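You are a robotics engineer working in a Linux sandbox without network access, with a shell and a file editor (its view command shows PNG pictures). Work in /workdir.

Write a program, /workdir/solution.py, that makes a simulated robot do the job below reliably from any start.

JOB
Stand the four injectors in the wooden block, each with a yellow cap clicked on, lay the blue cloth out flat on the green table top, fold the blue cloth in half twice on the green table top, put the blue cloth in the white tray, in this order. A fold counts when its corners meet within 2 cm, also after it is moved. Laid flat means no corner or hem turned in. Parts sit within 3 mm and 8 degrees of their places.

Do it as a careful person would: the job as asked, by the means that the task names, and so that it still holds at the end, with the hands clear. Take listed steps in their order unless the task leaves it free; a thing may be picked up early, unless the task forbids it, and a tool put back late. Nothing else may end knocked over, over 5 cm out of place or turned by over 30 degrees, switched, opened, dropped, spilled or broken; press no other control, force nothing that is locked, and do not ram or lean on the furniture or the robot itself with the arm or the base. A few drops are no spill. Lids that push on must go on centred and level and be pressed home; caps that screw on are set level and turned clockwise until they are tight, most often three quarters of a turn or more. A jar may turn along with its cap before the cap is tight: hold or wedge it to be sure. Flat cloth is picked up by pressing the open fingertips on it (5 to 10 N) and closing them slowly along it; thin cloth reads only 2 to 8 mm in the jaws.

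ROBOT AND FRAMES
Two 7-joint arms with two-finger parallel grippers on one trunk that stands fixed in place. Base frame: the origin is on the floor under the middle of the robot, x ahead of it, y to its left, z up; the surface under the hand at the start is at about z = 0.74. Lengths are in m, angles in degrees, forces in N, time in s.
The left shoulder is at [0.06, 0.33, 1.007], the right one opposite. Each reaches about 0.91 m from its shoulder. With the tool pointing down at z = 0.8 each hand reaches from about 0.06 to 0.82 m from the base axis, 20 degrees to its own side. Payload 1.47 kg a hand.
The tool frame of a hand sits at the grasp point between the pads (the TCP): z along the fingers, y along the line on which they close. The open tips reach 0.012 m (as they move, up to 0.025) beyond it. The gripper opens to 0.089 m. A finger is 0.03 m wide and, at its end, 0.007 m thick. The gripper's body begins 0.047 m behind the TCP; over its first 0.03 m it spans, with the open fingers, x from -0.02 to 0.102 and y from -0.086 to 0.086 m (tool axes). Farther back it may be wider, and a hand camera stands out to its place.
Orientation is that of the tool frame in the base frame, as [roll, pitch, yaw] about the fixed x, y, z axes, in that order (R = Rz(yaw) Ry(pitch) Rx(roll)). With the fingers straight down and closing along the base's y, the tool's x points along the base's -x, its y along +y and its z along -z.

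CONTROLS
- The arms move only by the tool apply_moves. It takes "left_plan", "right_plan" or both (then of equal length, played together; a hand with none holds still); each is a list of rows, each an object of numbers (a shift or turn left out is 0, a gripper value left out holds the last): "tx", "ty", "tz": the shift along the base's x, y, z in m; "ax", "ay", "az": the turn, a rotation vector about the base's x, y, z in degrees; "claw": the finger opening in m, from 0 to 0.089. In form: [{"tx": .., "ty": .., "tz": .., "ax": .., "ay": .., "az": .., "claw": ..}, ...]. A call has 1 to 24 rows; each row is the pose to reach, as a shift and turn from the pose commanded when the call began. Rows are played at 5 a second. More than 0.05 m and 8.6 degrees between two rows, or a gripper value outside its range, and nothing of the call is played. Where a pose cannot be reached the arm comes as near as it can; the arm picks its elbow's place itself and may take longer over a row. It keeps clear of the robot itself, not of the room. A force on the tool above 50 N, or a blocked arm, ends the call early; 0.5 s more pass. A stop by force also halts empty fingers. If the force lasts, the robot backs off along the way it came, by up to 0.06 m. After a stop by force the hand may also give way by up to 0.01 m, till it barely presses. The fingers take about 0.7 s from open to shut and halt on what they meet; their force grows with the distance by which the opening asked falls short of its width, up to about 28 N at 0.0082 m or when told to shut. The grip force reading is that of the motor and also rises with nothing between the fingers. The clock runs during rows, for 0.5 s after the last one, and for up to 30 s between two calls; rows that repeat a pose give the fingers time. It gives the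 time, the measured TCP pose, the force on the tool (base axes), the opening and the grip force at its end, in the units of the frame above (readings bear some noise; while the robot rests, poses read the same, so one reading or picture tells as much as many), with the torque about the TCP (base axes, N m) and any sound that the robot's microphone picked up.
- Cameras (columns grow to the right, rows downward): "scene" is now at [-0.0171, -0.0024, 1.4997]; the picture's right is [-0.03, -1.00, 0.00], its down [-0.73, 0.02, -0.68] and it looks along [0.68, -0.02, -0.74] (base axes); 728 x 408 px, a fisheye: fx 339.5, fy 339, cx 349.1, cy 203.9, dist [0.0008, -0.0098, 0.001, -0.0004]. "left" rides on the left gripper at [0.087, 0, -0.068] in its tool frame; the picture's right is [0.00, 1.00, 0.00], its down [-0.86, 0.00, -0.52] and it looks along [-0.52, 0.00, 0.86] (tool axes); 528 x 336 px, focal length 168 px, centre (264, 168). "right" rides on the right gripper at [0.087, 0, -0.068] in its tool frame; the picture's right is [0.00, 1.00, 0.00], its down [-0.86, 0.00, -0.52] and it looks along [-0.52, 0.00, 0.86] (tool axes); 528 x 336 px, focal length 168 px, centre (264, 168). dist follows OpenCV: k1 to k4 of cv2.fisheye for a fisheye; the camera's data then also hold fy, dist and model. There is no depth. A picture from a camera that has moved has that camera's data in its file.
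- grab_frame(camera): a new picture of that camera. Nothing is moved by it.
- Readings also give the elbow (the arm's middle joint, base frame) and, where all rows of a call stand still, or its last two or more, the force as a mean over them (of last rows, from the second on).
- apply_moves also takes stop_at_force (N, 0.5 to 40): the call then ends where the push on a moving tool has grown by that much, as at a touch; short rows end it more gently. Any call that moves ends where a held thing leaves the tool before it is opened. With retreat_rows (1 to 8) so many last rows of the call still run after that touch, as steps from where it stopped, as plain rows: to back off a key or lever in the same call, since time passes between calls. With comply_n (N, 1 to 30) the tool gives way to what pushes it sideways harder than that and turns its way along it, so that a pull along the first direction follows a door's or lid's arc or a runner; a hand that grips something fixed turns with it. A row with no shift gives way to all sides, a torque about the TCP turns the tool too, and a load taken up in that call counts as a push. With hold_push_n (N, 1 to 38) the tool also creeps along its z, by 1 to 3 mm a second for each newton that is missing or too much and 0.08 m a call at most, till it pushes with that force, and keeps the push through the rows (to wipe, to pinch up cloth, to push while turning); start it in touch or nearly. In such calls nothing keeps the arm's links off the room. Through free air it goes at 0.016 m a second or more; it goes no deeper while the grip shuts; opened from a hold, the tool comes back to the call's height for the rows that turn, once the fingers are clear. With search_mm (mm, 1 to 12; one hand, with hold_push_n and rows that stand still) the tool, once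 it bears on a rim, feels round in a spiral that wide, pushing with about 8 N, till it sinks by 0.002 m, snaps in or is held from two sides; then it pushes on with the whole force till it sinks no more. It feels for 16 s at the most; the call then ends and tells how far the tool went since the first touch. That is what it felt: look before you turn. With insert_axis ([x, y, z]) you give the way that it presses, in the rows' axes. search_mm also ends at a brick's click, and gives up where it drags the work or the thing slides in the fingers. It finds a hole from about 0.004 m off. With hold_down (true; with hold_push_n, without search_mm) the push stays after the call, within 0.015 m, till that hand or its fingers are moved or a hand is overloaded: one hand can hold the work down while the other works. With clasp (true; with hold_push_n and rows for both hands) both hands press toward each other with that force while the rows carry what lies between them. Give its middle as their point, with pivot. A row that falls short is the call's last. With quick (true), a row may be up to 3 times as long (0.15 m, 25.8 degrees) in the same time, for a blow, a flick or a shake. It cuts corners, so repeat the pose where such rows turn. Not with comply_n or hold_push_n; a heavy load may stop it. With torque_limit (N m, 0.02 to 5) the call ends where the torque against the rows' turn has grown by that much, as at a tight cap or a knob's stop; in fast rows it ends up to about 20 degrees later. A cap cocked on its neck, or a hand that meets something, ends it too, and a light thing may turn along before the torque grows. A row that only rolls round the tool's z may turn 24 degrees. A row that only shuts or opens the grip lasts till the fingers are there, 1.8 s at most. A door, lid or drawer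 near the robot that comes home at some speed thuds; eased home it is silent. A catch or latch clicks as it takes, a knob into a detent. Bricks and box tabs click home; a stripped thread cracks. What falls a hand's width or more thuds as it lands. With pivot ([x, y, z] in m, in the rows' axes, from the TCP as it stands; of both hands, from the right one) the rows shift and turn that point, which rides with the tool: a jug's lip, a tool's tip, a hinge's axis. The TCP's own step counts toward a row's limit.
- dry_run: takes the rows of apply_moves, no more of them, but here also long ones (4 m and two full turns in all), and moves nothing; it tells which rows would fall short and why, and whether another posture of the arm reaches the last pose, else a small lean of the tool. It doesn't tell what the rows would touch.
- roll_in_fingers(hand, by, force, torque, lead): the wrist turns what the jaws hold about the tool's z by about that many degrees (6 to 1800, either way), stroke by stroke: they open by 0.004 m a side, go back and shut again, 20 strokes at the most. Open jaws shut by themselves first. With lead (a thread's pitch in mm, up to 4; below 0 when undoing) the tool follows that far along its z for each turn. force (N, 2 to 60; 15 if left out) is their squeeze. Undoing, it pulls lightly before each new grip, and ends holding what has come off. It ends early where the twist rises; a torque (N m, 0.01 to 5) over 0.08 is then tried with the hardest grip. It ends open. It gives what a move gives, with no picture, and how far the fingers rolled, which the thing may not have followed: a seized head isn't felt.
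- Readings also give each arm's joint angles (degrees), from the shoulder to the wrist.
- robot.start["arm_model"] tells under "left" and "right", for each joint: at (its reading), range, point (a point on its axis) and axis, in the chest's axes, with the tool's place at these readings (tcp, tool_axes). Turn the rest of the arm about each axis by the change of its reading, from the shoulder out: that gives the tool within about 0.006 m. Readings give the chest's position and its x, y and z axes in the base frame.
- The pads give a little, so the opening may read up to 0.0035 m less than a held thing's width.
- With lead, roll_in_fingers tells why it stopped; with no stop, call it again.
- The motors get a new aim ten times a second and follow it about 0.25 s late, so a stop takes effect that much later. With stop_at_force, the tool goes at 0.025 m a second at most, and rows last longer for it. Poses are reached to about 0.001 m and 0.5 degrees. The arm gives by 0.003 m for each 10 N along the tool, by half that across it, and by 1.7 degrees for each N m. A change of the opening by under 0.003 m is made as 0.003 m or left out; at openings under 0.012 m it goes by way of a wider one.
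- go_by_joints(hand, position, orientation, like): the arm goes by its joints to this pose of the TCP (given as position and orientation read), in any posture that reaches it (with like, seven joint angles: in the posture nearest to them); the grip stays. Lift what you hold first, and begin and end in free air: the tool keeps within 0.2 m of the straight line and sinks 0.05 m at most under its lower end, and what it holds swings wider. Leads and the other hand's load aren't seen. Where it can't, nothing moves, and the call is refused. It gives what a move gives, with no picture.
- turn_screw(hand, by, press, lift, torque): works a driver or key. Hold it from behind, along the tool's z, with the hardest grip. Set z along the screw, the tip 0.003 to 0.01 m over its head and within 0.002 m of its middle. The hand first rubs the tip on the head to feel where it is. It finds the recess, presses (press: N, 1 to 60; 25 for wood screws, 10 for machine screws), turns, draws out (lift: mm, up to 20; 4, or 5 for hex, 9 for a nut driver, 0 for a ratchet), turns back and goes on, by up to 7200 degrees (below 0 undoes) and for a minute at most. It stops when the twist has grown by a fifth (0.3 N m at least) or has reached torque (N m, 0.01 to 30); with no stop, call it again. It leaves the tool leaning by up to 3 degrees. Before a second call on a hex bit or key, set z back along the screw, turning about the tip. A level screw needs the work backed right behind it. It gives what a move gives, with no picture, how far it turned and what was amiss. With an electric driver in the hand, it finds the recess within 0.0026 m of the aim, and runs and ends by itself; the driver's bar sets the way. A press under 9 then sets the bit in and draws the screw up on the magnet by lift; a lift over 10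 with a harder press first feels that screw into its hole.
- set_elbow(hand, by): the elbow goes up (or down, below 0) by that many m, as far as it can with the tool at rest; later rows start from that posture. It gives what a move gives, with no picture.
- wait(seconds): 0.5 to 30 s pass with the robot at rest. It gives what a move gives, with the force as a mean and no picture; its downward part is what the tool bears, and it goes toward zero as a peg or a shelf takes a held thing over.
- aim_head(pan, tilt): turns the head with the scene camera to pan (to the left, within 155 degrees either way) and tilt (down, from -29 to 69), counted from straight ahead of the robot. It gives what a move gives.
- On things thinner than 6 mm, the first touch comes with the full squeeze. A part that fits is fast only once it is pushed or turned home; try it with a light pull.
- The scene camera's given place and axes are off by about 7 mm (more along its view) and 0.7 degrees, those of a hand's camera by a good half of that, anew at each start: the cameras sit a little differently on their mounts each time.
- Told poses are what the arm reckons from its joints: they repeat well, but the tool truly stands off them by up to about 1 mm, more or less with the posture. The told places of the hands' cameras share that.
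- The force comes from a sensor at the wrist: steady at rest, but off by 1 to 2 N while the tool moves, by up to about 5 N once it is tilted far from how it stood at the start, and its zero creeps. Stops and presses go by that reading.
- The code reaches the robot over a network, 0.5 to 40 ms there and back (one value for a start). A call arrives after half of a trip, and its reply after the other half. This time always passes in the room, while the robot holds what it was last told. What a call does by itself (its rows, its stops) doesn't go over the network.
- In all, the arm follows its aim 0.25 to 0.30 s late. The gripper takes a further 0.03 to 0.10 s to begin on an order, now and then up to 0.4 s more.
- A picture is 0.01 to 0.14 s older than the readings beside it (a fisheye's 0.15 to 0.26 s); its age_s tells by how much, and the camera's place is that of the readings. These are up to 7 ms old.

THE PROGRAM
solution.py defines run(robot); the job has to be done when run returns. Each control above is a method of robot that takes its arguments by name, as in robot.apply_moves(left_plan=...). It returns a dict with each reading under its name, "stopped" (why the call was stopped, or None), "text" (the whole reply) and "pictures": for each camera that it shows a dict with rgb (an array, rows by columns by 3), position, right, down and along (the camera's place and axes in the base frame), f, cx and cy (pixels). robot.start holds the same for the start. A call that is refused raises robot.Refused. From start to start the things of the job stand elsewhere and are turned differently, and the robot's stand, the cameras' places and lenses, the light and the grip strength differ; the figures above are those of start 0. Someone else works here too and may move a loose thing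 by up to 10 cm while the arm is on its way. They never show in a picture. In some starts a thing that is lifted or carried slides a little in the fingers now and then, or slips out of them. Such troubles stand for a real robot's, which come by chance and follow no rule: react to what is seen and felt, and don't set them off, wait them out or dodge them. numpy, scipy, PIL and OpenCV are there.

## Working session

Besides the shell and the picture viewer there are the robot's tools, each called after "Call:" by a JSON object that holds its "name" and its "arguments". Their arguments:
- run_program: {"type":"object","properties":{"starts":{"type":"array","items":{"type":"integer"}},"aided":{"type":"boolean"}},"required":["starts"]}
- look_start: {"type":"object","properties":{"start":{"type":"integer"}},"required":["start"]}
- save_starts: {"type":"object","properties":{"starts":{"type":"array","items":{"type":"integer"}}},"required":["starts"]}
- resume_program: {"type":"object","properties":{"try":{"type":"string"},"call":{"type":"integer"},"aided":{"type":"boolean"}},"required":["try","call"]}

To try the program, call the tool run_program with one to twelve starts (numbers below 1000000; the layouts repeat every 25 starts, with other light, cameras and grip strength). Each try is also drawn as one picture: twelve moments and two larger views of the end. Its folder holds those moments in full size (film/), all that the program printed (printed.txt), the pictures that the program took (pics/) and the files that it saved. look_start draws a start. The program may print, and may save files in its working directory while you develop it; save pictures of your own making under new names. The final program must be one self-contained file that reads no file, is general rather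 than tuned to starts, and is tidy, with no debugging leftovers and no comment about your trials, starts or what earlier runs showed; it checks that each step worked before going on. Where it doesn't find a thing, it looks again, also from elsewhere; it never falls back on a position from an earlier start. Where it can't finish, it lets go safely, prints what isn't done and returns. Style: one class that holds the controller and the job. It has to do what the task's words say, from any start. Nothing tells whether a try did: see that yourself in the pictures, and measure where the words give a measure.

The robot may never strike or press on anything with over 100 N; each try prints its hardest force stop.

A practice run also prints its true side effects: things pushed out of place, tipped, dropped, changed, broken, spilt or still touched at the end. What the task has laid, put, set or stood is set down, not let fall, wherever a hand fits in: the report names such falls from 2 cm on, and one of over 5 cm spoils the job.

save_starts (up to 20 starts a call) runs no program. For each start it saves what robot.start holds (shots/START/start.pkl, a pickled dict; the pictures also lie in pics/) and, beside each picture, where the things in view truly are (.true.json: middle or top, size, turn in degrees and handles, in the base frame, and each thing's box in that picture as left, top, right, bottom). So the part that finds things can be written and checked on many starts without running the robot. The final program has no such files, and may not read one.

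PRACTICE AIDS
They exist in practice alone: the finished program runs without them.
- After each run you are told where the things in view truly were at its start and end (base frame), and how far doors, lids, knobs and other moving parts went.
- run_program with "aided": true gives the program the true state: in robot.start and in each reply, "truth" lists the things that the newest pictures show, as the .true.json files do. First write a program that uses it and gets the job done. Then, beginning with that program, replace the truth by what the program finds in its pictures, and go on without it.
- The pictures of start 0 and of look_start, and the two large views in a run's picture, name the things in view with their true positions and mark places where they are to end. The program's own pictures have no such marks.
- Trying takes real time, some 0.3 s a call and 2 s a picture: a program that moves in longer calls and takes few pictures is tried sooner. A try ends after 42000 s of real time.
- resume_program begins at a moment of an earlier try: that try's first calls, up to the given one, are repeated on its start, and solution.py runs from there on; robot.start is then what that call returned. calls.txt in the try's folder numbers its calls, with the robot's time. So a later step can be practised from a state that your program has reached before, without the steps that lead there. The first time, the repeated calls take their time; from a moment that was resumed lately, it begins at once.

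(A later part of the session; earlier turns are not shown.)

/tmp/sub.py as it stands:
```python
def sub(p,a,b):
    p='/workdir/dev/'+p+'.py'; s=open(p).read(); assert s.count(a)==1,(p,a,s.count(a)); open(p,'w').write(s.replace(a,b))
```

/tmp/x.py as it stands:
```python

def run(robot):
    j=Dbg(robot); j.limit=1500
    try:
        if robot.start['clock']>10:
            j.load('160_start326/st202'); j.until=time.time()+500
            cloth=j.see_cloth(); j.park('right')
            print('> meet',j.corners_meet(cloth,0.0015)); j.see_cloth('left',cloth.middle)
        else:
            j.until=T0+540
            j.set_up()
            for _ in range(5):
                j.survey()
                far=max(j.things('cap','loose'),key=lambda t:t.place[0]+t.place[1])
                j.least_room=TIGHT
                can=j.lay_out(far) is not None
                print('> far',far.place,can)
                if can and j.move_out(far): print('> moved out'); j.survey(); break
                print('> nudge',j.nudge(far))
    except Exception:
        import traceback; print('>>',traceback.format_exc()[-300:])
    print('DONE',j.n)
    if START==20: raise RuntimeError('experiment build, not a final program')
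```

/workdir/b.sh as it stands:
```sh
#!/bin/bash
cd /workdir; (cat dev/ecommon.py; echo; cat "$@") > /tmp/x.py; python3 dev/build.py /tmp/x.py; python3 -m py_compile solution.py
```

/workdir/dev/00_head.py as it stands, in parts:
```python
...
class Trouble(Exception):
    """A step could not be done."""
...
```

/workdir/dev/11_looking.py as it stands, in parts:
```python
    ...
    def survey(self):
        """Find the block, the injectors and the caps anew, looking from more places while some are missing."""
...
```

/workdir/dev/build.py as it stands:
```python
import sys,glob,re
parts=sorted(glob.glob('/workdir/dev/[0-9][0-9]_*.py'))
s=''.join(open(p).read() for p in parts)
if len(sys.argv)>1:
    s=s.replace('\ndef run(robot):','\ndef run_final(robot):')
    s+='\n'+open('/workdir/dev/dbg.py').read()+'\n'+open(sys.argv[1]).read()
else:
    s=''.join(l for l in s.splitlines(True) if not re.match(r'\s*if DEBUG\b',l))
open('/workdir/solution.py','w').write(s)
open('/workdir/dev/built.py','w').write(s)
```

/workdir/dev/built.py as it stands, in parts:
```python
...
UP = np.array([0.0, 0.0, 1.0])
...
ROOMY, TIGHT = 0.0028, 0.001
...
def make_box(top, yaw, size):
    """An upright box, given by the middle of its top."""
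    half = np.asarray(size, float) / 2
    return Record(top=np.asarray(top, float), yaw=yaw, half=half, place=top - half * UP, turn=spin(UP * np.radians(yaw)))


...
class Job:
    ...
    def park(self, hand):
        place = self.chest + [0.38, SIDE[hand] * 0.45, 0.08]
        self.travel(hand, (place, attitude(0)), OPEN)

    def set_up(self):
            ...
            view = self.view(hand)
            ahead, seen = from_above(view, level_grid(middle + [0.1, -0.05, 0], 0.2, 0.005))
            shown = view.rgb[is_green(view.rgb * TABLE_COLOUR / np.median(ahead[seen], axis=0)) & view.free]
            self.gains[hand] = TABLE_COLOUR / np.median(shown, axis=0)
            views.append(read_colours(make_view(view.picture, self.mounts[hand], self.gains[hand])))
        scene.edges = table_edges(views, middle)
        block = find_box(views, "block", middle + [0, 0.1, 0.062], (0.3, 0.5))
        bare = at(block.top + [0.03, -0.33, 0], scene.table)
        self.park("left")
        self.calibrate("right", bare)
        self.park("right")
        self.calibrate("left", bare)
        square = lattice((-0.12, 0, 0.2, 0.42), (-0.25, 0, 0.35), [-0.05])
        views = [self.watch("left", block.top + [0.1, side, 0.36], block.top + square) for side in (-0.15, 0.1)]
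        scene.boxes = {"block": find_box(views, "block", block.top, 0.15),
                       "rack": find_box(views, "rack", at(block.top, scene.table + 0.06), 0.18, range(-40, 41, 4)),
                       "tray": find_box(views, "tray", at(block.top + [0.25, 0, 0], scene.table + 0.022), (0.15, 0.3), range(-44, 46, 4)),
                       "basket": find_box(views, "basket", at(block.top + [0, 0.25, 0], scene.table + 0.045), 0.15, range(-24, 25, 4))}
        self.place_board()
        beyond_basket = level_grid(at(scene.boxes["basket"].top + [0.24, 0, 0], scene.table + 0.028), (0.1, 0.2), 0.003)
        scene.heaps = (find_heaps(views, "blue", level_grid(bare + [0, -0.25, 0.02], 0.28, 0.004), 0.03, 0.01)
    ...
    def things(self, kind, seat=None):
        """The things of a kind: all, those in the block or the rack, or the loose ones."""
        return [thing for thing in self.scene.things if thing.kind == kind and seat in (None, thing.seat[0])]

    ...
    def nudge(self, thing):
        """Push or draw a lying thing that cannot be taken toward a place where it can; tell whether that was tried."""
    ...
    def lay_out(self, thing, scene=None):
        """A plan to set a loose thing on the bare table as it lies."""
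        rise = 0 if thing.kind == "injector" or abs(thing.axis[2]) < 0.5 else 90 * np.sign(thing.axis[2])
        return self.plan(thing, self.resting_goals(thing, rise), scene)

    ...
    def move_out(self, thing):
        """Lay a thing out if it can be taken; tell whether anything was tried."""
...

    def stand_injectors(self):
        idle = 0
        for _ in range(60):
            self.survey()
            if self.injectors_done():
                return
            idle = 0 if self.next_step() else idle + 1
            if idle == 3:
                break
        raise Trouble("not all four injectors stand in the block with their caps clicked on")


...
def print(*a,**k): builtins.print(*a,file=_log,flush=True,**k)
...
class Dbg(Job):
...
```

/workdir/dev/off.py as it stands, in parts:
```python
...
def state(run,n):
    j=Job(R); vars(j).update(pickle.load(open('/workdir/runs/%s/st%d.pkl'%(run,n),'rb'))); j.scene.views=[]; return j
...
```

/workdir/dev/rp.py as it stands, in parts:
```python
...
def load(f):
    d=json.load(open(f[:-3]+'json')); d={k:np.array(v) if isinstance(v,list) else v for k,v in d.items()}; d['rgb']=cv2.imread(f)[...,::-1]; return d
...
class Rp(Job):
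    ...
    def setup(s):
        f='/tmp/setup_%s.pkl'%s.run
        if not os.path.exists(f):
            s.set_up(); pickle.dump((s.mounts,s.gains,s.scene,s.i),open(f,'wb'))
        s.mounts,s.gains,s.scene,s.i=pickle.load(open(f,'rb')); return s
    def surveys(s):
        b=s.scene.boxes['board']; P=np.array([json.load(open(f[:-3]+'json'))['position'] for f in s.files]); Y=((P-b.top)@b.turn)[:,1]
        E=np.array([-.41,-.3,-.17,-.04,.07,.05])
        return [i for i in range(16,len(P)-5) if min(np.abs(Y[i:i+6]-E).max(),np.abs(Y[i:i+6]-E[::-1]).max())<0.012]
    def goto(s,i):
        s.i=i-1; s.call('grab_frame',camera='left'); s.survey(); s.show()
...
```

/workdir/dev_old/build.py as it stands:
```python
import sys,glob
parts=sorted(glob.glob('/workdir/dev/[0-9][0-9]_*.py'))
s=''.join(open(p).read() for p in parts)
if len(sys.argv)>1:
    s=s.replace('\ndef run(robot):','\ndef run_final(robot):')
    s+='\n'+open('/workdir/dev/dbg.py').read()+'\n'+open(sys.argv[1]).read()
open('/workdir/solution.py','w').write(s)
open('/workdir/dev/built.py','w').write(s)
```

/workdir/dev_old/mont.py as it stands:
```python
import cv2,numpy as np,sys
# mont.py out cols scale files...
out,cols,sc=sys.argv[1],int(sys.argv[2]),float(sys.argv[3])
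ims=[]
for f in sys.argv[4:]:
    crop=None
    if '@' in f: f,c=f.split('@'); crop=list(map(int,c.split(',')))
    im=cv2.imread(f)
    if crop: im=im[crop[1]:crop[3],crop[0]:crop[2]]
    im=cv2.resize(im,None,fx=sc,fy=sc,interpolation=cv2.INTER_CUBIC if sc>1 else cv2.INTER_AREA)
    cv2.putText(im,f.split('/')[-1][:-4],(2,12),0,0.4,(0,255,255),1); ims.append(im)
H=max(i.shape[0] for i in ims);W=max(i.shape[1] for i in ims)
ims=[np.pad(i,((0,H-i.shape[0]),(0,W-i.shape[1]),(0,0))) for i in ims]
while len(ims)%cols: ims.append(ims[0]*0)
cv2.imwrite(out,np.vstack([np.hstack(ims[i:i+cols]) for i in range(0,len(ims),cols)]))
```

```bash
cd /workdir; cat runs/162_start326/log.txt | cut -c1-170; for s in 20 45; do echo == $s; grep -v "TEXT" runs/161_start$s/log.txt | cut -c1-220; done
```

```text
#6 421s CLOTH 0.274 0.28 0.76 S25 (-125,-9,9) (-116,-14,10) (-130,5,1) (-133,-5,2)
  #9 TEXT left hand out of reach, approached as far as the arm can: row 1
   hem 16 c6 r5
   hem 20 c21 r12
  #11 close n9 s0 a20 wr0.24 fl1
#29 460s CLOTH 0.270 0.27 0.754 S9 (-132,2,3) (-129,4,7) (-132,9,1) (-135,1,1)
  mis2 0.0061
   hem 9 c6 r5
   hem 9 c23 r16
  #32 close n8 s0 a9 wr0.14 fl1
> meet True
#38 472s CLOTH 0.270 0.27 0.754 S9 (-132,2,3) (-129,4,7) (-132,9,1) (-135,1,1)
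DONE 38
== 20
cal right [ 0.0004 -0.0032  0.001   0.003  -0.0002 -0.0023]
cal left [ 0.0009 -0.0001 -0.0052  0.0099  0.0012 -0.0018]
#77 S6 blk(-7,0)-0m53 ir2 i(101,-106,35)^ i(109,114,0)0 i(-90,-44,12)103 c(281,119,-4)165 c(62,29,7)^ c(-66,94,7)^ c(-58,-1,7)^
> far [0.8598 0.4436 0.7485] False
  nudge cap [0.8598 0.4436 0.7485] [0.8836 0.435  0.7743] [-0.1059  0.     -0.0031] [ 0.539   0.342  -0.7698] [ 0.0819  0.342  -0.9361] 6
   nudged [-0.1058  0.0006 -0.0022] [ 0.3 -0.2 -0.6] None
> nudge True
#102 S6 blk(-7,0)-0m55 ir2 i(99,-104,44)^!err12 i(-90,-45,12)103 i(109,113,0)0 c(178,124,-4)0 c(-66,94,7)^ c(62,29,7)^ c(-58,-1,7)^
> far [0.7568 0.448  0.7485] False
> nudge False
#120 S6 blk(-7,0)0m54 ir2 i(101,-106,35)^ i(109,114,0)0 i(-90,-44,12)103 c(178,124,-4)0 c(-66,94,7)^ c(62,29,7)^ c(-58,-1,7)^
> far [0.7569 0.448  0.7485] False
> nudge False
#138 S6 blk(-7,0)-0m53 ir2 i(101,-106,35)^ i(109,114,0)0 i(-90,-44,12)103 c(178,124,-4)-1 c(-66,94,7)^ c(61,29,8)172!tilt0 c(-58,-1,7)^
> far [0.7566 0.448  0.7485] False
> nudge False
#156 S6 blk(-7,0)-0m53 ir2 i(101,-106,35)^ i(109,114,0)0 i(-90,-44,12)103 c(178,124,-4)0 c(-66,94,7)^ c(62,29,7)^ c(-58,-1,7)^
> far [0.757  0.4483 0.7485] False
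> nudge False
DONE 156
== 45
cal right [ 0.0014 -0.0067 -0.0069 -0.0049  0.0007  0.0032]
cal left [-0.002  -0.0018 -0.0123 -0.0048  0.009   0.0008]
#77 S6 blk(-7,0)0m49 ir2 i(101,-106,35)^ i(-91,-45,12)103 i(108,114,0)0 c(280,120,-4)164 c(-67,95,7)^ c(61,29,7)^ c(-59,-1,7)^
> far [0.8598 0.4455 0.7485] False
  nudge cap [0.8598 0.4455 0.7485] [0.8828 0.4319 0.7722] [-0.1049  0.     -0.0035] [ 0.5391  0.5446 -0.6425] [ 0.0731  0.5446 -0.8355] 6
   nudged [-0.0752  0.0022  0.004 ] [ 0.2 -0.1 -0.3] stopped in row 20 (left hand): the force on the tool changed by as much as was asked; the commanded pose now lies on the row's line, as far along as the tool got
> nudge True
#103 S6 blk(-7,0)-0m49 ir2 i(-91,-45,12)103 i(100,-106,35)^!err4 i(108,113,0)0 c(232,103,-4)-9 c(-67,94,7)^ c(61,29,7)^ c(-59,-2,7)^
> far [0.8112 0.4284 0.7485] False
  nudge cap [0.8112 0.4284 0.7485] [0.8398 0.437  0.7741] [-0.053   0.     -0.0019] [ 0.3971 -0.342  -0.8517] [ 0.1632 -0.342  -0.9254] 7
   nudged [-0.0532  0.0003 -0.0015] [ 0.1  0.1 -0.3] None
> nudge True
#127 S6 blk(-7,0)-0m48 ir2 i(-91,-45,12)103 i(101,-106,35)^ i(108,113,0)0 c(188,101,-4)-153 c(-67,94,7)^ c(61,29,7)^ c(-59,-1,7)^
> far [0.7678 0.4264 0.7485] False
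  nudge cap [0.7678 0.4264 0.7485] [0.8003 0.4378 0.7731] [-0.0404 -0.0035 -0.0019] [ 0.2721 -0.3195 -0.9077] [ 0.1114 -0.3336 -0.9361] 1
   nudged [-0.0405 -0.0033 -0.0019] [ 0.2 -0.2 -0.2] None
> nudge True
#150 S6 blk(-7,0)-0m50 ir2 i(101,-106,35)^!err4 i(-91,-45,12)103 i(109,113,0)0 c(161,99,-4)-168 c(-67,95,7)^ c(61,29,7)^ c(-59,-1,7)^
> far [0.7404 0.4242 0.7485] True
  refit cap [-0.0013 -0.0001  0.    ] [0.994  0.1097 0.    ] mis 0.18 sure 0.00 True
  refit cap [-0.001   0.0001  0.    ] [-0.9945 -0.1047 -0.    ] mis 0.21 sure 0.05 True
  #160 TAKE c(159,99,-4) c2.1 (96,-15,-4) -> (-21,15,-4) (15,-195,-3) E (0,10,26)
> moved out
#192 S6 blk(-7,0)0m47 ir2 i(-91,-45,12)103 i(101,-106,35)^ i(108,113,0)1 c(14,-195,-4)-110 c(-67,95,7)^ c(61,29,7)^ c(-59,-1,7)^
DONE 192
```

```bash
cd /workdir && cat dev/rp.py; grep -n "def obstacles" -A22 dev/05_planning.py; grep -n "def clearance" -A16 dev/05_planning.py; grep -n "def find_heaps" -A24 dev/04_finding.py; grep -n "def gripper_points" -A16 dev/0*.py; ls runs/161_start20 runs/161_start20/pics | tr '\n' ' '; cat dev/mont.py
```

```text
import sys,glob,json,os,pickle,re,copy
src=''.join(open(p).read() for p in sorted(glob.glob('/workdir/dev/[0-9][0-9]_*.py')))
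DEBUG=1
exec(src)
np.set_printoptions(precision=4,suppress=True,linewidth=200,legacy='1.25')
MODEL=pickle.load(open(sorted(glob.glob('/workdir/shots/*/start.pkl'))[0],'rb'))
def load(f):
    d=json.load(open(f[:-3]+'json')); d={k:np.array(v) if isinstance(v,list) else v for k,v in d.items()}; d['rgb']=cv2.imread(f)[...,::-1]; return d
class Stop(Exception): pass
class Rp(Job):
    def __init__(s,run):
        Job.__init__(s,Record(start=dict(MODEL),Refused=Stop)); s.run=run
        s.files=sorted((f for f in glob.glob('/workdir/runs/%s/pics/*.png'%run) if not os.path.basename(f).startswith('000')),key=lambda f:int(os.path.basename(f).split('_')[0])); s.i=0; s.n=0
    def setpose(s,hand,p,a):
        s.state[hand+'_position']=list(p); s.state[hand+'_orientation']=list(Rotation.from_matrix(a).as_euler('xyz',degrees=True))
    def call(s,name,**k):
        if name=='grab_frame':
            p=load(s.files[s.i]); assert k['camera'] in s.files[s.i],(k,s.files[s.i]); s.i+=1; s.n=s.i
            a=np.array([p['right'],p['down'],p['along']]).T@CAMERA_AXES.T; old=s.position(k['camera']); s.setpose(k['camera'],p['position']-a@CAMERA_AT,a)
            if np.linalg.norm(old-s.position(k['camera']))>0.01 and s.i>16: print('   (pic %d off %.3f)'%(s.i-1,np.linalg.norm(old-s.position(k['camera']))))
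            return dict(pictures={k['camera']:p})
        return dict(stopped=None)
    def travel(s,hand,goal,opening=None,held=None):
        s.setpose(hand,*goal)
        if opening is not None: s.state[hand+'_gripper_width']=opening
        return True
    def creep(s,*a): raise Stop('creep')
    def setup(s):
        f='/tmp/setup_%s.pkl'%s.run
        if not os.path.exists(f):
            s.set_up(); pickle.dump((s.mounts,s.gains,s.scene,s.i),open(f,'wb'))
        s.mounts,s.gains,s.scene,s.i=pickle.load(open(f,'rb')); return s
    def surveys(s):
        b=s.scene.boxes['board']; P=np.array([json.load(open(f[:-3]+'json'))['position'] for f in s.files]); Y=((P-b.top)@b.turn)[:,1]
        E=np.array([-.41,-.3,-.17,-.04,.07,.05])
        return [i for i in range(16,len(P)-5) if min(np.abs(Y[i:i+6]-E).max(),np.abs(Y[i:i+6]-E[::-1]).max())<0.012]
    def goto(s,i):
        s.i=i-1; s.call('grab_frame',camera='left'); s.survey(); s.show()
    def show(s):
        print('#%d'%s.i,len(s.scene.views),'views blk',s.scene.boxes['block'].top,'bsk',s.scene.boxes['basket'].top,[(t.kind[0],)+t.seat for t in s.scene.things if t.seat[0]!='loose'])
        for t in s.scene.things:
            if t.seat[0]=='loose': print('    ',t.kind,t.place,t.axis,'%.2f'%t.misfit)
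    def plan(s,thing,goals,scene=None):
        p=Job.plan(s,thing,goals,scene)
        print('  plan',thing.kind,thing.place,goals[0].seat if goals else None,'room',s.least_room,'future' if scene else '', None if p is None else 'c%.1f along %.3f E%d %s'%(p.cost,p.hold.along,p.hold.endwise,Rotation.from_matrix(p.axes@DOWN).as_euler('ZYX',degrees=True).round()))
        return p
26:def obstacles(scene, *left_out):
27-    """What a hand must keep clear of: each with its distance function and its bounds."""
28-    boxes = {name: box for name, box in scene.boxes.items() if not any(box is other for other in left_out)}
29-    solid = [box for name, box in boxes.items() if name not in ("rack", "board", "tray")] + scene.heaps
30-    solid += tray_walls(boxes["tray"]) if "tray" in boxes else []
31-    solid += rack_parts(boxes["rack"]) if "rack" in boxes else []
32-    if "board" in boxes:
33-        solid.append(make_box(boxes["board"].top - UP * 0.001, boxes["board"].yaw, SIZES["board"]))
34-    if "basket" in boxes:
35-        basket = boxes["basket"]
36-        solid += [make_box(basket.top + UP * high, basket.yaw, 2 * basket.half + [-2 * inset, -2 * inset, high])
37-                  for high, inset in ((0.045, 0.035), (0.11, 0.08))]
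38-    things = [thing for thing in scene.things if not any(thing is other for other in left_out)]
39-    parts = [(box_distance, box, np.abs(box.turn) @ box.half) for box in solid]
40-    parts += [(thing_distance, thing, np.abs(thing.axis) * PROFILES[thing.kind].max() + 0.012) for thing in things]
41-    return Record(floor=scene.table - 0.001, parts=parts,
42-                  ceiling=max((shape.place[2] + bounds[2] for _, shape, bounds in parts), default=scene.table))
43-
44-
45-def clearance(room, points):
46-    """The least distance of each set of points from all obstacles, up to 0.02 m."""
47-    flat = points.reshape(-1, 3)
48-    least = np.minimum(flat[:, 2] - room.floor, 0.02)
45:def clearance(room, points):
46-    """The least distance of each set of points from all obstacles, up to 0.02 m."""
47-    flat = points.reshape(-1, 3)
48-    least = np.minimum(flat[:, 2] - room.floor, 0.02)
49-    low_down = np.flatnonzero(flat[:, 2] < room.ceiling + 0.02)
50-    x, y, z = np.ascontiguousarray(flat[low_down].T)
51-    for distance, shape, bounds in room.parts:
52-        near = low_down[(z < shape.place[2] + bounds[2] + 0.02) & (np.abs(x - shape.place[0]) < bounds[0] + 0.02)
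53-                        & (np.abs(y - shape.place[1]) < bounds[1] + 0.02)]
54-        if len(near):
55-            least[near] = np.minimum(least[near], distance(shape, flat[near]))
56-    return least.reshape(points.shape[:-1]).min(axis=-1)
57-
58-
59-def placed(points, poses):
60-    return np.array([place + points @ axes.T for place, axes in poses])
61-
103:def find_heaps(views, colour, grid, rise, margin):
104-    """A box round the places of a grid that show a colour, with its top so far above them; none if there are none."""
105-    places = grid[ndimage.binary_opening(evidence(views, colour, grid)[0] > 0.4, iterations=3)]
106-    if not len(places):
107-        return []
108-    return [make_box((places.min(axis=0) + places.max(axis=0)) / 2 + UP * rise, 0.0, np.ptp(places, axis=0) + [2 * margin, 2 * margin, 0.05])]
109-
110-
111-def table_edges(views, middle):
112-    """The lines (normal and offset) that bound the green top in front and on the right."""
113-    grid = level_grid(middle, (0.55, 0.9), 0.004)
114-    green = ndimage.binary_opening(evidence(views, "green", grid)[0] > 0.45, iterations=2)
115-    labels, count = ndimage.label(green)
116-    if count == 0:
117-        raise Trouble("the green table top is not in view")
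118-    largest = green & (np.bincount(labels[green])[labels] > 150)
119-    corners = cv2.boxPoints(cv2.minAreaRect(grid[largest][:, :2].astype(np.float32))).astype(float)
120-    normals = np.array([unit(a + b - 2 * corners.mean(axis=0)) for a, b in zip(corners, np.roll(corners, 1, axis=0))])
121-    return np.column_stack([normals, (normals * corners).sum(axis=1)])[normals.sum(axis=1) < 0]
122-
123-
124-def inside_by(edges, places):
125-    """How far places lie inside the table's edges."""
126-    return (edges[:, 2] - np.asarray(places)[..., :2] @ edges[:, :2].T).min(axis=-1)
127-
dev/05_planning.py:9:def gripper_points(opening):
dev/05_planning.py-10-    """Points on the fingers, body, camera and wrist of a hand, in tool axes."""
dev/05_planning.py-11-    profile = [(0, 7, 15), (4, 7, 15), (8, 7, 15), (13, 12, 15), (21, 12, 15), (29, 12, 15), (38, 13, 15),
dev/05_planning.py-12-               (45, 17, 14), (52, 26, 10), (58, 35, 9), (65, 45, 9), (80, 38, 9)]
dev/05_planning.py-13-    fingers = [(part * wide, side * (opening / 2 + out), tip_reach(opening) - back)
dev/05_planning.py-14-               for back, thick, wide in np.array(profile) / 1000 for side in (1, -1) for out in (0, thick)
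dev/05_planning.py-15-               for part in (-1, -0.5, 0, 0.5, 1)]
dev/05_planning.py-16-    ring = np.array([heading(angle) for angle in range(0, 360, 18)])
dev/05_planning.py-17-    square = ring / np.abs(ring).max(axis=1, keepdims=True)
dev/05_planning.py-18-    return np.vstack([fingers, lattice(np.linspace(-0.024, 0.026, 5), np.linspace(-0.051, 0.051, 9), [-0.047]),
dev/05_planning.py-19-                      *[square * [wide, 0.052, 0] - UP * back for wide, back in ((0.029, 0.065), (0.032, 0.085), (0.037, 0.12))],
dev/05_planning.py-20-                      *[ring * wide - UP * back for wide, back in ((0.05, 0.16), (0.05, 0.21), (0.065, 0.26), (0.065, 0.31))],
dev/05_planning.py-21-                      lattice([-0.06, -0.045], [-0.02, 0, 0.02], [-0.072, -0.093, -0.115]),
dev/05_planning.py-22-                      lattice([0.068, 0.083, 0.098], np.linspace(-0.022, 0.022, 4), [-0.058, -0.09]),
dev/05_planning.py-23-                      lattice([0.112], [-0.022, 0, 0.022], [-0.08])])
dev/05_planning.py-24-
dev/05_planning.py-25-
runs/161_start20: calls.txt film film.png log.txt pics printed.txt solution.py st102.pkl st120.pkl st138.pkl st156.pkl st77.pkl  runs/161_start20/pics: 000_left.json 000_left.png 000_right.json 000_right.png 000_scene.json 000_scene.png 007_left.json 007_left.png 009_right.json 009_right.png 014_right.json 014_right.png 018_right.json 018_right.png 021_right.json 021_right.png 025_right.json 025_right.png 030_right.json 030_right.png 034_right.json 034_right.png 040_left.json 040_left.png 043_left.json 043_left.png 047_left.json 047_left.png 051_left.json 051_left.png 054_left.json 054_left.png 059_left.json 059_left.png 063_left.json 063_left.png 067_left.json 067_left.png 072_left.json 072_left.png 077_left.json 077_left.png 083_left.json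 083_left.png 087_left.json 087_left.png 090_left.json 090_left.png 094_left.json 094_left.png 107_left.json 107_left.png 110_left.json 110_left.png 113_left.json 113_left.png 117_left.json 117_left.png 120_left.json 120_left.png 123_left.json 123_left.png 127_left.json 127_left.png 130_left.json 130_left.png 133_left.json 133_left.png 137_left.json 137_left.png 140_left.json 140_left.png 143_left.json 143_left.png 147_left.json 147_left.png 150_left.json 150_left.png 153_left.json 153_left.png 157_left.json 157_left.png 160_left.json 160_left.png 163_left.json 163_left.png 167_left.json 167_left.png 170_left.json 170_left.png 173_left.json 173_left.png 176_left.json 176_left.png 180_left.json 180_left.png 183_left.json 183_left.png import sys,glob,os,cv2,numpy as np
run=sys.argv[1]; sc=float(sys.argv[2]); cols=int(sys.argv[3])
F=sorted((f for f in glob.glob('/workdir/runs/%s/pics/*.png'%run) if not os.path.basename(f).startswith('000')),key=lambda f:int(os.path.basename(f).split('_')[0]))
I=[]
for a in sys.argv[4:]:
    I+=list(range(int(a.split(':')[0]),int(a.split(':')[1]),int((a.split(':')+[1])[2]))) if ':' in a else [int(a)]
ims=[]
for i in I:
    im=cv2.resize(cv2.imread(F[i]),None,fx=sc,fy=sc,interpolation=cv2.INTER_AREA if sc<1 else cv2.INTER_CUBIC); cv2.putText(im,'%d %s'%(i%len(F),os.path.basename(F[i])[:-4]),(3,12),0,.4,(0,255,255),1); ims.append(im)
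while len(ims)%cols: ims.append(ims[0]*0)
cv2.imwrite('/workdir/pics/m.png',np.vstack([np.hstack(ims[i:i+cols]) for i in range(0,len(ims),cols)]))
```

```bash
cd /workdir && cat > /tmp/r8.py <<'E'
exec(open('/workdir/dev/rp.py').read())
import time
class U(pickle.Unpickler):
    def find_class(s,m,n):
        return globals()[n] if n in globals() and 'run_path' in m else super().find_class(m,n)
j=Rp('161_start20'); vars(j).update(U(open('/workdir/runs/161_start20/st156.pkl','rb')).load()); j.failed=[]
far=max(j.things('cap','loose'),key=lambda t:t.place[0]+t.place[1])
for n,b in list(j.scene.boxes.items())+[('heap',h) for h in j.scene.heaps]: print(n,b.top,b.half,b.yaw)
print(far.place,far.axis)
j.least_room=TIGHT
heaps=j.scene.heaps
for h in ([],):
    j.scene.heaps=h
    print(j.lay_out(far) is not None); t0=time.time()
    try: print(j.nudge(far))
    except Stop: print('ok',time.time()-t0)
E
timeout 100 python3 /tmp/r8.py; grep -n "find_heaps" dev/1*.py; python3 - <<'E'
import cv2,numpy as np
ims=[cv2.imread('/workdir/runs/161_start20/pics/%d_left.png'%i) for i in (167,170,173,176,180,183)]
cv2.imwrite('/workdir/pics/m.png',np.vstack([np.hstack(ims[:3]),np.hstack(ims[3:])]))
E
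```

```text
block [0.5719 0.3243 0.802 ] [0.027 0.092 0.025] -0.13125467238338576
rack [0.669  0.3239 0.8   ] [0.0182 0.091  0.024 ] -0.12133485175003014
tray [0.8751 0.2906 0.762 ] [0.1175 0.1175 0.011 ] -5.094542913871465
basket [0.5709 0.5987 0.785 ] [0.132  0.145  0.0225] 0.43234815788087966
board [0.579  0.3241 0.752 ] [0.135 0.1   0.006] -0.12133485175003014
heap [ 0.561  -0.3382  0.79  ] [0.136 0.15  0.025] 0.0
heap [0.8109 0.5612 0.768 ] [0.1    0.1105 0.025 ] 0.0
[0.757  0.4483 0.7485] [1.     0.0022 0.    ]
dev/11_looking.py:85:        scene.heaps = (find_heaps(views, "blue", level_grid(bare + [0, -0.25, 0.02], 0.28, 0.004), 0.03, 0.01)
dev/11_looking.py:86:                       + find_heaps(views[1:], "orange", beyond_basket, 0.0, 0.001))Traceback (most recent call last):
  File "/tmp/r8.py", line 14, in <module>
    print(j.lay_out(far) is not None); t0=time.time()
          ~~~~~~~~~^^^^^
  File "<string>", line 1607, in lay_out
  File "<string>", line 1484, in resting_goals
  File "<string>", line 1477, in free_spot
AttributeError: 'types.SimpleNamespace' object has no attribute 'views'
```

View /workdir/pics/m.png

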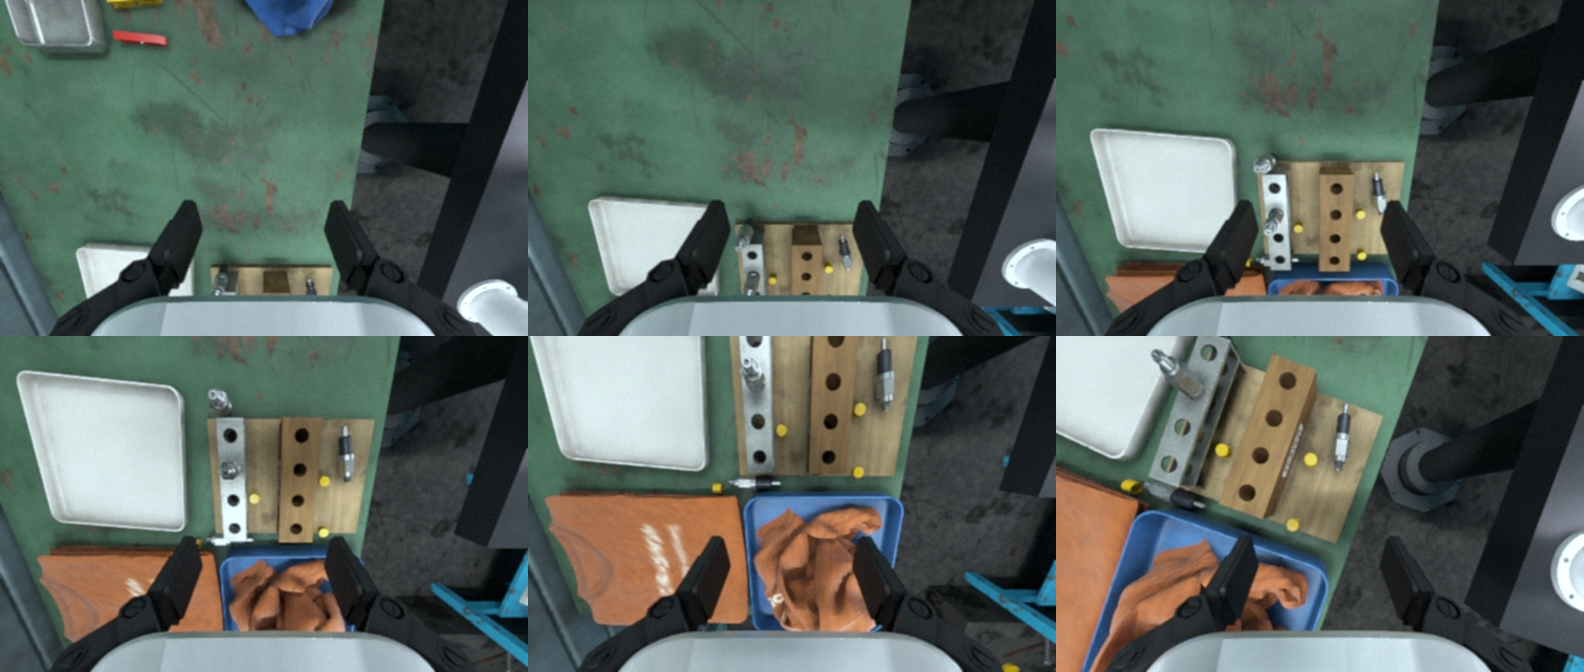

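```bash
cd /workdir && cat > /tmp/r8.py <<'E'
exec(open('/workdir/dev/rp.py').read())
import time
j=Rp('161_start20').setup(); S=j.surveys(); j.goto(S[-1])
far=max(j.things('cap','loose'),key=lambda t:t.place[0]+t.place[1])
j.least_room=TIGHT
mode=int(sys.argv[1])
if mode&1: j.scene.things=[t for t in j.scene.things if t.kind=='cap']
if mode&2: j.scene.heaps=[make_box(b.top-UP*0.003,0.0,2*b.half-[0.012,0.012,0]) for b in j.scene.heaps]
print('MODE',mode,j.lay_out(far) is not None); t0=time.time()
try: print(j.nudge(far))
except Stop: print('ok',time.time()-t0)
E
timeout 100 python3 /tmp/r8.py 1 | tail -14; (timeout 60 python3 /tmp/r8.py 2 | tail -14 > /tmp/o2) & timeout 60 python3 /tmp/r8.py 3 | tail -14; wait; cat /tmp/o2; sed -n 163,194p dev/13_injectors.py
```

```text
cal right [ 0.0004 -0.0032  0.001   0.003  -0.0002 -0.0023]
cal left [ 0.0009 -0.0001 -0.0052  0.0102  0.0012 -0.0015]
   (pic 39 off 0.411)
#46 6 views blk [0.5719 0.3243 0.802 ] bsk [0.571  0.5988 0.785 ] [('i', 'rack', 2)]
     injector [0.6804 0.2182 0.7867] [-0.0331 -0.0603  0.9976] 0.20
     injector [0.6882 0.4377 0.7524] [0.9999 0.0134 0.    ] 0.10
     injector [0.4894 0.2803 0.7644] [-0.2324  0.9726  0.    ] 0.14
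     cap [0.757  0.4482 0.7485] [1.     0.0021 0.    ] 0.19
     cap [0.5127 0.418  0.759 ] [0. 0. 1.] 0.14
     cap [0.641  0.3529 0.759 ] [0. 0. 1.] 0.11
     cap [0.5211 0.3232 0.759 ] [0. 0. 1.] 0.05
  plan cap [0.757  0.4482 0.7485] ('loose', 0) room 0.001  None
MODE 1 False
False
     injector [0.6882 0.4377 0.7524] [0.9999 0.0134 0.    ] 0.10
     injector [0.4894 0.2803 0.7644] [-0.2324  0.9726  0.    ] 0.14
     cap [0.757  0.4482 0.7485] [1.     0.0021 0.    ] 0.19
     cap [0.5127 0.418  0.759 ] [0. 0. 1.] 0.14
     cap [0.641  0.3529 0.759 ] [0. 0. 1.] 0.11
     cap [0.5211 0.3232 0.759 ] [0. 0. 1.] 0.05
  plan cap [0.757  0.4482 0.7485] ('loose', 0) room 0.001  c3.1 along 0.000 E1 [ 90. -15.   4.]
MODE 3 True
  plan cap [0.712  0.4482 0.7485] ('loose', 0) room 0.001 future None
  plan cap [0.817  0.4482 0.7485] ('loose', 0) room 0.001 future None
  plan cap [0.802  0.4482 0.7485] ('loose', 0) room 0.001 future None
  plan cap [0.832  0.4482 0.7485] ('loose', 0) room 0.001 future None
  nudge cap [0.757  0.4482 0.7485] [0.7949 0.4397 0.7712] [-0.0429  0.     -0.0012] [ 0.0819  0.342  -0.9361] [ 0.      0.342  -0.9397] 4
ok 3.598719358444214
   (pic 39 off 0.521)
#46 6 views blk [0.5719 0.3243 0.802 ] bsk [0.571  0.5988 0.785 ] [('i', 'rack', 2)]
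     injector [0.6804 0.2182 0.7867] [-0.0331 -0.0603  0.9976] 0.20
     injector [0.6882 0.4377 0.7524] [0.9999 0.0134 0.    ] 0.10
     injector [0.4894 0.2803 0.7644] [-0.2324  0.9726  0.    ] 0.14
     cap [0.757  0.4482 0.7485] [1.     0.0021 0.    ] 0.19
     cap [0.5127 0.418  0.759 ] [0. 0. 1.] 0.14
     cap [0.641  0.3529 0.759 ] [0. 0. 1.] 0.11
     cap [0.5211 0.3232 0.759 ] [0. 0. 1.] 0.05
  plan cap [0.757  0.4482 0.7485] ('loose', 0) room 0.001  c3.1 along 0.000 E1 [ 90. -15.   4.]
MODE 2 True
False
    def make_room(self, thing):
        """Move a cap, the block or the laundry basket away from a thing that cannot be taken."""
        boxes, caps = self.scene.boxes, [cap for cap in self.things("cap", "loose") if cap is not thing]
        board, block, basket = boxes["board"], boxes["block"], boxes["basket"]
        if any(self.move_out(cap) for cap in caps if thing_distance(thing, cap.place) < 0.045):
            return True
        away = -np.sign((thing.place - block.top) @ block.turn[:, 0]) * block.turn[:, 0]
        spare = 0.067 - (block.top - board.top) @ away
        if "basket" not in self.slid and box_distance(basket, thing.place) < (0.03 if spare > 0.015 else 0.07):
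            if self.slide("basket", basket.turn[:, 1] * 0.04):
                return True
        if spare < 0.015 or box_distance(block, thing.place) > 0.09:
            return False
        sweep = make_box(block.top + away * spare / 2, block.yaw, 2 * block.half + [spare, 0, 0.012])
        if any(self.move_out(cap) for cap in caps if box_distance(sweep, cap.place) < 0.012):
            return True
        room = obstacles(self.scene, block, board, *self.things("injector", "block"), *self.things("cap", "block"))
        front = block.place + away * block.half[0] + lattice([0], np.linspace(-1, 1, 25) * block.half[1], (-0.018, -0.01, 0.02)) @ block.turn.T
        way = 0.0
        while way < spare - 0.004 and clearance(room, front + away * (way + 0.005)) > 0.003:
            way += 0.005
        if way > 0.012 and self.slide("block", away * way):
            return True
        return "basket" not in self.slid and box_distance(basket, thing.place) < 0.07 and self.slide("basket", basket.turn[:, 1] * 0.04)

    def slide_back(self):
        """Put the block and the laundry basket back where they stood; tell whether one was moved."""
        moved = [name for name, by in list(self.slid.items()) if self.slide(name, -by)]
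        for name in moved:
            del self.slid[name]
        return bool(moved)
```

```bash
cd /workdir && sed -n 70,90p dev/11_looking.py | grep -n "def \|heaps"; python3 - <<'E'
exec(open('/tmp/sub.py').read())
sub('13_injectors','''    def stand_injectors(self):
        idle = 0
''','''    def stand_injectors(self):
        """Work step by step until all stand capped; where no step is found, let the fingers brush the soft laundry."""
        idle, heaps = 0, self.scene.heaps
''')
sub('13_injectors','''            if idle == 3:
                break
''','''            if idle == 3:
                break
            self.scene.heaps = [make_box(heap.top - UP * 0.003 * idle, heap.yaw, 2 * heap.half - 0.012 * idle * (1 - UP)) for heap in heaps]
''')
E
tail -3 runs/161_start20/calls.txt; cat > dev/e62.py <<'E'
def run(robot):
    j=Dbg(robot); j.limit=1500
    try:
        j.load('161_start20/st102'); j.until=time.time()+330; heaps=j.scene.heaps; idle=1
        j.scene.heaps = [make_box(heap.top - UP * 0.003 * idle, heap.yaw, 2 * heap.half - 0.012 * idle * (1 - UP)) for heap in heaps]
        for _ in range(3):
            j.survey()
            far=max(j.things('cap','loose'),key=lambda t:t.place[0]+t.place[1])
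            if far.place[0]<0.7: break
            j.least_room=TIGHT
            print('> move',j.move_out(far))
    except Exception:
        import traceback; print('>>',traceback.format_exc()[-400:])
    print('DONE',j.n)
E
./b.sh dev/e62.py; sed -n 121,124p runs/161_start20/calls.txt
```

```text
16:        scene.heaps = (find_heaps(views, "blue", level_grid(bare + [0, -0.25, 0.02], 0.28, 0.004), 0.03, 0.01)
17:                       + find_heaps(views[1:], "orange", beyond_basket, 0.0, 0.001))
19:    def place_board(self):
154 248.4 s apply_moves
155 249.4 s wait
156 249.4 s grab_frame
121 203.4 s apply_moves
122 204.5 s wait
123 204.5 s grab_frame
124 207.3 s apply_moves
```

Call:
{"name": "resume_program", "arguments": {"try": "161_start20", "call": 102, "aided": true}}

```text
start 20: the program ran to its end; ended at 342 s after 102 calls; force stops 0; side effects: none; picture: runs/163_start20/film.png
truly, at the start (base frame, m): tested injector middle [0.688, 0.438, 0.752], turned -89.0 degrees; tested injector middle [0.491, 0.281, 0.765], turned -77.0 degrees; tested injector middle [0.67, 0.302, 0.802], turned -90.0 degrees; tested injector middle [0.682, 0.216, 0.785], turned 68.0 degrees; yellow dust cap middle [0.64, 0.354, 0.759], turned -96.0 degrees; yellow dust cap middle [0.513, 0.418, 0.759], turned 103.0 degrees; yellow dust cap middle [0.521, 0.324, 0.759], turned -22.0 degrees; blue cloth middle [0.542, -0.297, 0.76], its own corners [[0.654, -0.28, 0.741], [0.581, -0.359, 0.741], [0.49, -0.297, 0.741], [0.586, -0.234, 0.746]], 26% lying open; green table top top [0.77, 0.14, 0.74], turned -90.0 degrees; cloth tray top [0.877, 0.292, 0.744], turned -95.0 degrees; orange t-shirt middle [0.563, 0.608, 0.783], its own corners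 (two of the hem, then the upper outer ends) [[0.444, 0.607, 0.749], [0.602, 0.624, 0.745], [0.465, 0.491, 0.756], [0.484, 0.688, 0.749]], the middle of its top edge [0.692, 0.538, 0.746], 14% lying open; laundry tray middle [0.57, 0.6, 0.762], turned -89.0 degrees; red peg middle [0.785, -0.205, 0.746], turned -4.0 degrees
truly, at the end (base frame, m): tested injector middle [0.689, 0.441, 0.752], turned 88.0 degrees; tested injector middle [0.491, 0.281, 0.765], turned -77.0 degrees; tested injector middle [0.67, 0.302, 0.802], turned -90.0 degrees; tested injector middle [0.682, 0.216, 0.785], turned 68.0 degrees; yellow dust cap middle [0.64, 0.354, 0.759], turned -96.0 degrees; yellow dust cap middle [0.513, 0.418, 0.759], turned 103.0 degrees; yellow dust cap middle [0.593, 0.131, 0.749], turned -19.0 degrees; yellow dust cap middle [0.521, 0.324, 0.759], turned -22.0 degrees; blue cloth middle [0.542, -0.297, 0.76], its own corners [[0.654, -0.28, 0.741], [0.581, -0.359, 0.741], [0.49, -0.297, 0.741], [0.586, -0.234, 0.746]], 26% lying open; carrying block middle [0.572, 0.325, 0.777], turned -90.0 degrees; injector board middle [0.58, 0.325, 0.77], turned -90.0 degrees; white tray middle [0.877, 0.292, 0.751], turned -95.0 degrees; yellow peg middle [0.785, -0.255, 0.746], turned 5.0 degrees
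```

```bash
cd /workdir && cut -c1-220 runs/163_start20/log.txt
```

```text
#18 S6 blk(-7,0)-0m54 ir2 i(101,-106,35)^ i(109,114,0)0 i(-90,-44,12)103 c(178,124,-4)-1 c(-66,94,7)^ c(62,29,7)^ c(-58,-1,7)^
  refit cap [-0.0004  0.0001  0.    ] [-0.9994  0.0343 -0.    ] mis 0.09 sure 0.03 True
  #27 TAKE c(178,123,-4) c2.5 (88,0,-4) -> (-21,15,-4) (15,-195,-3) E (0,10,20)
  hover [-0.0001 -0.0025  0.    ] mis 0.59 False
> move True
#50 S6 blk(-7,0)-0m53 ir2 i(102,-106,35)^ i(109,114,0)0 i(-90,-44,12)103 c(178,124,-4)-1 c(-66,94,7)^ c(62,29,7)^ c(-58,-1,7)^
  refit cap [-0.0004  0.0001  0.    ] [-0.9994  0.0352 -0.    ] mis 0.09 sure 0.03 True
  refit cap [ 0.0001 -0.0003  0.    ] [ 0.9994 -0.0343  0.    ] mis 0.07 sure 0.00 True
> move False
#78 S6 blk(-7,0)-0m55 ir2 i(101,-106,35)^ i(109,113,0)0 i(-90,-45,12)103 c(178,124,-4)-3 c(-67,94,7)^ c(62,29,7)^ c(-58,-1,7)^
  #80 TEXT left hand out of reach, approached as far as the arm can: row 1
  refit cap [-0.0004  0.0003  0.    ] [-0.9982  0.06   -0.    ] mis 0.10 sure 0.03 True
  #87 TEXT left hand out of reach, approached as far as the arm can: row 1
  #89 TAKE c(177,123,-4) c2.5 (-93,0,4) -> (-21,0,4) (15,-195,-3) E (0,-10,20)
> move True
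DONE 102
```

```bash
cd /workdir && python3 - <<'E'
exec(open('/tmp/sub.py').read())
sub('13_injectors','''            if idle == 3:
                break
            self.scene.heaps = [make_box(heap.top - UP * 0.003 * idle, heap.yaw, 2 * heap.half - 0.012 * idle * (1 - UP)) for heap in heaps]
''','''            if idle == 4:
                break
            give = 0.006 * min(idle, 2)
            self.scene.heaps = [make_box(heap.top - UP * give / 2, heap.yaw, 2 * (heap.half - [give, give, 0])) for heap in heaps]
''')
sub('15_folding','''                    return
            self.park("left")
        raise Trouble("the blue''','''                    return
            self.park("left")
            if self.state["clock"] > PATIENCE:
                break
        raise Trouble("the blue''')
E
sed -n 1,45p dev/00_head.py; grep -n "def call" -A16 dev/10_motion.py
```

```text
"""Stand four capped injectors in the block, then spread, fold and put away the blue cloth."""
from functools import lru_cache
from itertools import combinations, permutations, product, takewhile
from types import SimpleNamespace as Record

import cv2
import numpy as np
from scipy import ndimage
from scipy.optimize import least_squares, minimize
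from scipy.spatial.transform import Rotation

STEPS = ("stand the injectors in the block with their caps clicked on", "lay the blue cloth out flat",
         "fold it in half twice", "put it in the white tray")
HANDS = ("left", "right")
SIDE = {"left": 1.0, "right": -1.0}
UP = np.array([0.0, 0.0, 1.0])
DOWN = np.diag([1.0, -1.0, -1.0])
OPEN = 0.089
TIP = 0.025
CLOTH = 0.31
ROOMY, TIGHT = 0.0028, 0.001
CAMERA_AT = np.array([0.087, 0.0, -0.068])
CAMERA_AXES = np.array([[0.0, 1.0, 0.0], [-0.8557, 0.0, -0.5175], [-0.5175, 0.0, 0.8557]]).T
TABLE_COLOUR = np.array([86, 110, 90], np.float32)


class Trouble(Exception):
    """A step could not be done."""


# ---------------------------------------------------------------------- geometry

def unit(v):
    v = np.asarray(v, float)
    return v / max(np.linalg.norm(v), 1e-12)


def apart(a, b):
    """The level distance between two places."""
    return float(np.hypot(a[0] - b[0], a[1] - b[1]))


def heading(degrees):
    return np.array([np.cos(np.radians(degrees)), np.sin(np.radians(degrees)), 0.0])

28:    def call(self, name, **arguments):
29-        reply = getattr(self.robot, name)(**arguments)
30-        if "left_position" in reply:
31-            self.state = reply
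32-        self.heard += "".join(line for line in reply["text"].splitlines() if line.startswith("heard"))
33-        return reply
34-
35-    def position(self, hand):
36-        return np.array(self.state[hand + "_position"], float)
37-
38-    def axes(self, hand):
39-        return Rotation.from_euler("xyz", self.state[hand + "_orientation"], degrees=True).as_matrix()
40-
41-    def joints(self, hand):
42-        return np.array(self.state[hand + "_joint angles"], float)
43-
44-    def width(self, hand):
```

```bash
cd /workdir && python3 - <<'E'
exec(open('/tmp/sub.py').read())
sub('00_head','CLOTH = 0.31\n','CLOTH = 0.31\nPATIENCE = 7800\n')
E
python3 dev/build.py && python3 -m py_compile solution.py && timeout 60 python3 dev/unused.py; wc solution.py; grep -n -i -E "debug|truth|pickle|open\(|print\(|self\.n\b" solution.py; grep -n "#" solution.py | grep -v -- "-----" | head; timeout 30 python3 -m pyflakes solution.py 2>&1 | head; grep -n "^class " solution.py; cp solution.py dev/final_b.txt; cat dev/14_cloth.py | grep -n "def spread_cloth" -A40
```

```text
unused def __init__ 966
attrs never read set()
record fields never read set()
longest line 160
  2345  16039 133360 solution.py
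1569:    def in_the_open(self, thing):
1599:        if cap.kind != "cap" or cap.axis[2] > 0.5 or cap.sure < 0.15 and not self.in_the_open(cap):
1613:        return self.in_the_open(thing) or self.lay_out(thing, Record(**{**vars(scene), "boxes": boxes, "things": things})) is not None
2338:            print("Done: " + "; ".join(STEPS) + ".")
2340:            print(f"Stopped, as {trouble}. Not done: " + "; ".join(STEPS[self.steps_done:]) + ".")
221:# Round things as stacked cylinders (from, to, radius) along an axis that points up when they stand.
python3.13: No module named pyflakes
28:class Trouble(Exception):
963:class Job:
284:    def spread_cloth(self, folded):
285-        """Pull the cloth out, comb it over the table's edge, wipe out its hems and square it up, until it lies flat at its spot."""
286-        squares, pulls, combs, wipes, diagonal, way, combed = 0, 0, 0, 0, 0, 0, np.nan
287-        targets = self.spot + np.array([heading(angle) for angle in (-135, -45, 45, 135)]) * CLOTH / np.sqrt(2)
288-        for step in range(100):
289-            cloth = self.see_cloth()
290-            misses, edge = np.linalg.norm(cloth.corners - targets, axis=1), best_edge(cloth, combed)
291-            ready = edge and (pulls >= 4 or cloth.share > 0.7) and edge.cost < 2.2 + 0.1 * pulls ** 2
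292-            if DEBUG: print('  flat %.4f' % unflatness(cloth), (misses * 1000).round(), edge and (round(edge.cost, 1), round(edge.turn)))
293-            if unflatness(cloth) < min(0.0055 + 0.001 * squares + 0.0005 * combs, 0.0105) and misses.max() < 0.025:
294-                return cloth
295-            if apart(cloth.middle, self.spot) > 0.14:
296-                self.fetch(cloth)
297-            elif folded and cloth.share < 0.7 or pulls > 8:
298-                self.shake_out(cloth)
299-                folded, pulls, combed = False, 0, np.nan
300-            elif cloth.share > (0.8 if squares < 2 else 0.92) and misses.max() < 0.08 and squares < 4:
301-                diagonal = 1 - diagonal if squares else np.argmax(misses[:2] + misses[2:])
302-                self.pull_out(cloth, 45 + 90 * diagonal)
303-                squares += 1
304-            elif combs and not pulls and wipes < 4 and cloth.share > 0.8 and unflatness(cloth) < 0.05:
305-                way = way or np.sign(np.argmax(np.linalg.norm(cloth.corners - cloth.frame, axis=1)) - 1.5)
306-                self.turn_cloth(cloth, way)
307-                self.release()
308-                self.wipe_hem(self.see_cloth())
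309-                squares, wipes, combed = 1, wipes + 1, combed + 90 * way
310-            elif ready and abs(edge.turn) > 105:
311-                self.turn_cloth(cloth, -np.sign(edge.turn))
312-                pulls, combed = pulls + 1, combed - 90 * np.sign(edge.turn)
313-            elif ready and self.take_edge(cloth, edge.ends):
314-                self.lay_flat()
315-                squares, pulls, combs, wipes, way, combed = 0, 0, combs + 1, 0, 0, 0
316-            else:
317-                self.release()
318-                self.pull_out(cloth, (25, 160, 70, 115)[step % 4])
319-                pulls += 1
320-            self.release()
321-        raise Trouble("the blue cloth does not come to lie flat")
```

```bash
cd /workdir && timeout 60 python3 - <<'E'
import dis,builtins,runpy,re
g=runpy.run_path('solution.py'); src=open('solution.py').read()
def walk(c):
    for i in dis.get_instructions(c):
        if i.opname=='LOAD_GLOBAL' and i.argval not in g and not hasattr(builtins,i.argval): print('undefined',i.argval,c.co_name)
    for k in c.co_consts:
        if hasattr(k,'co_code'): walk(k)
walk(compile(src,'s','exec'))
sets=set(re.findall(r'self\.(\w+)(?:, *[\w.]+)* = ',src))
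print({a for a in re.findall(r'self\.(\w+)',src) if not hasattr(g['Job'],a) and a not in sets})
E
cmp solution.py dev/final_b.txt && echo clean build
```

```text
set()
clean build
```

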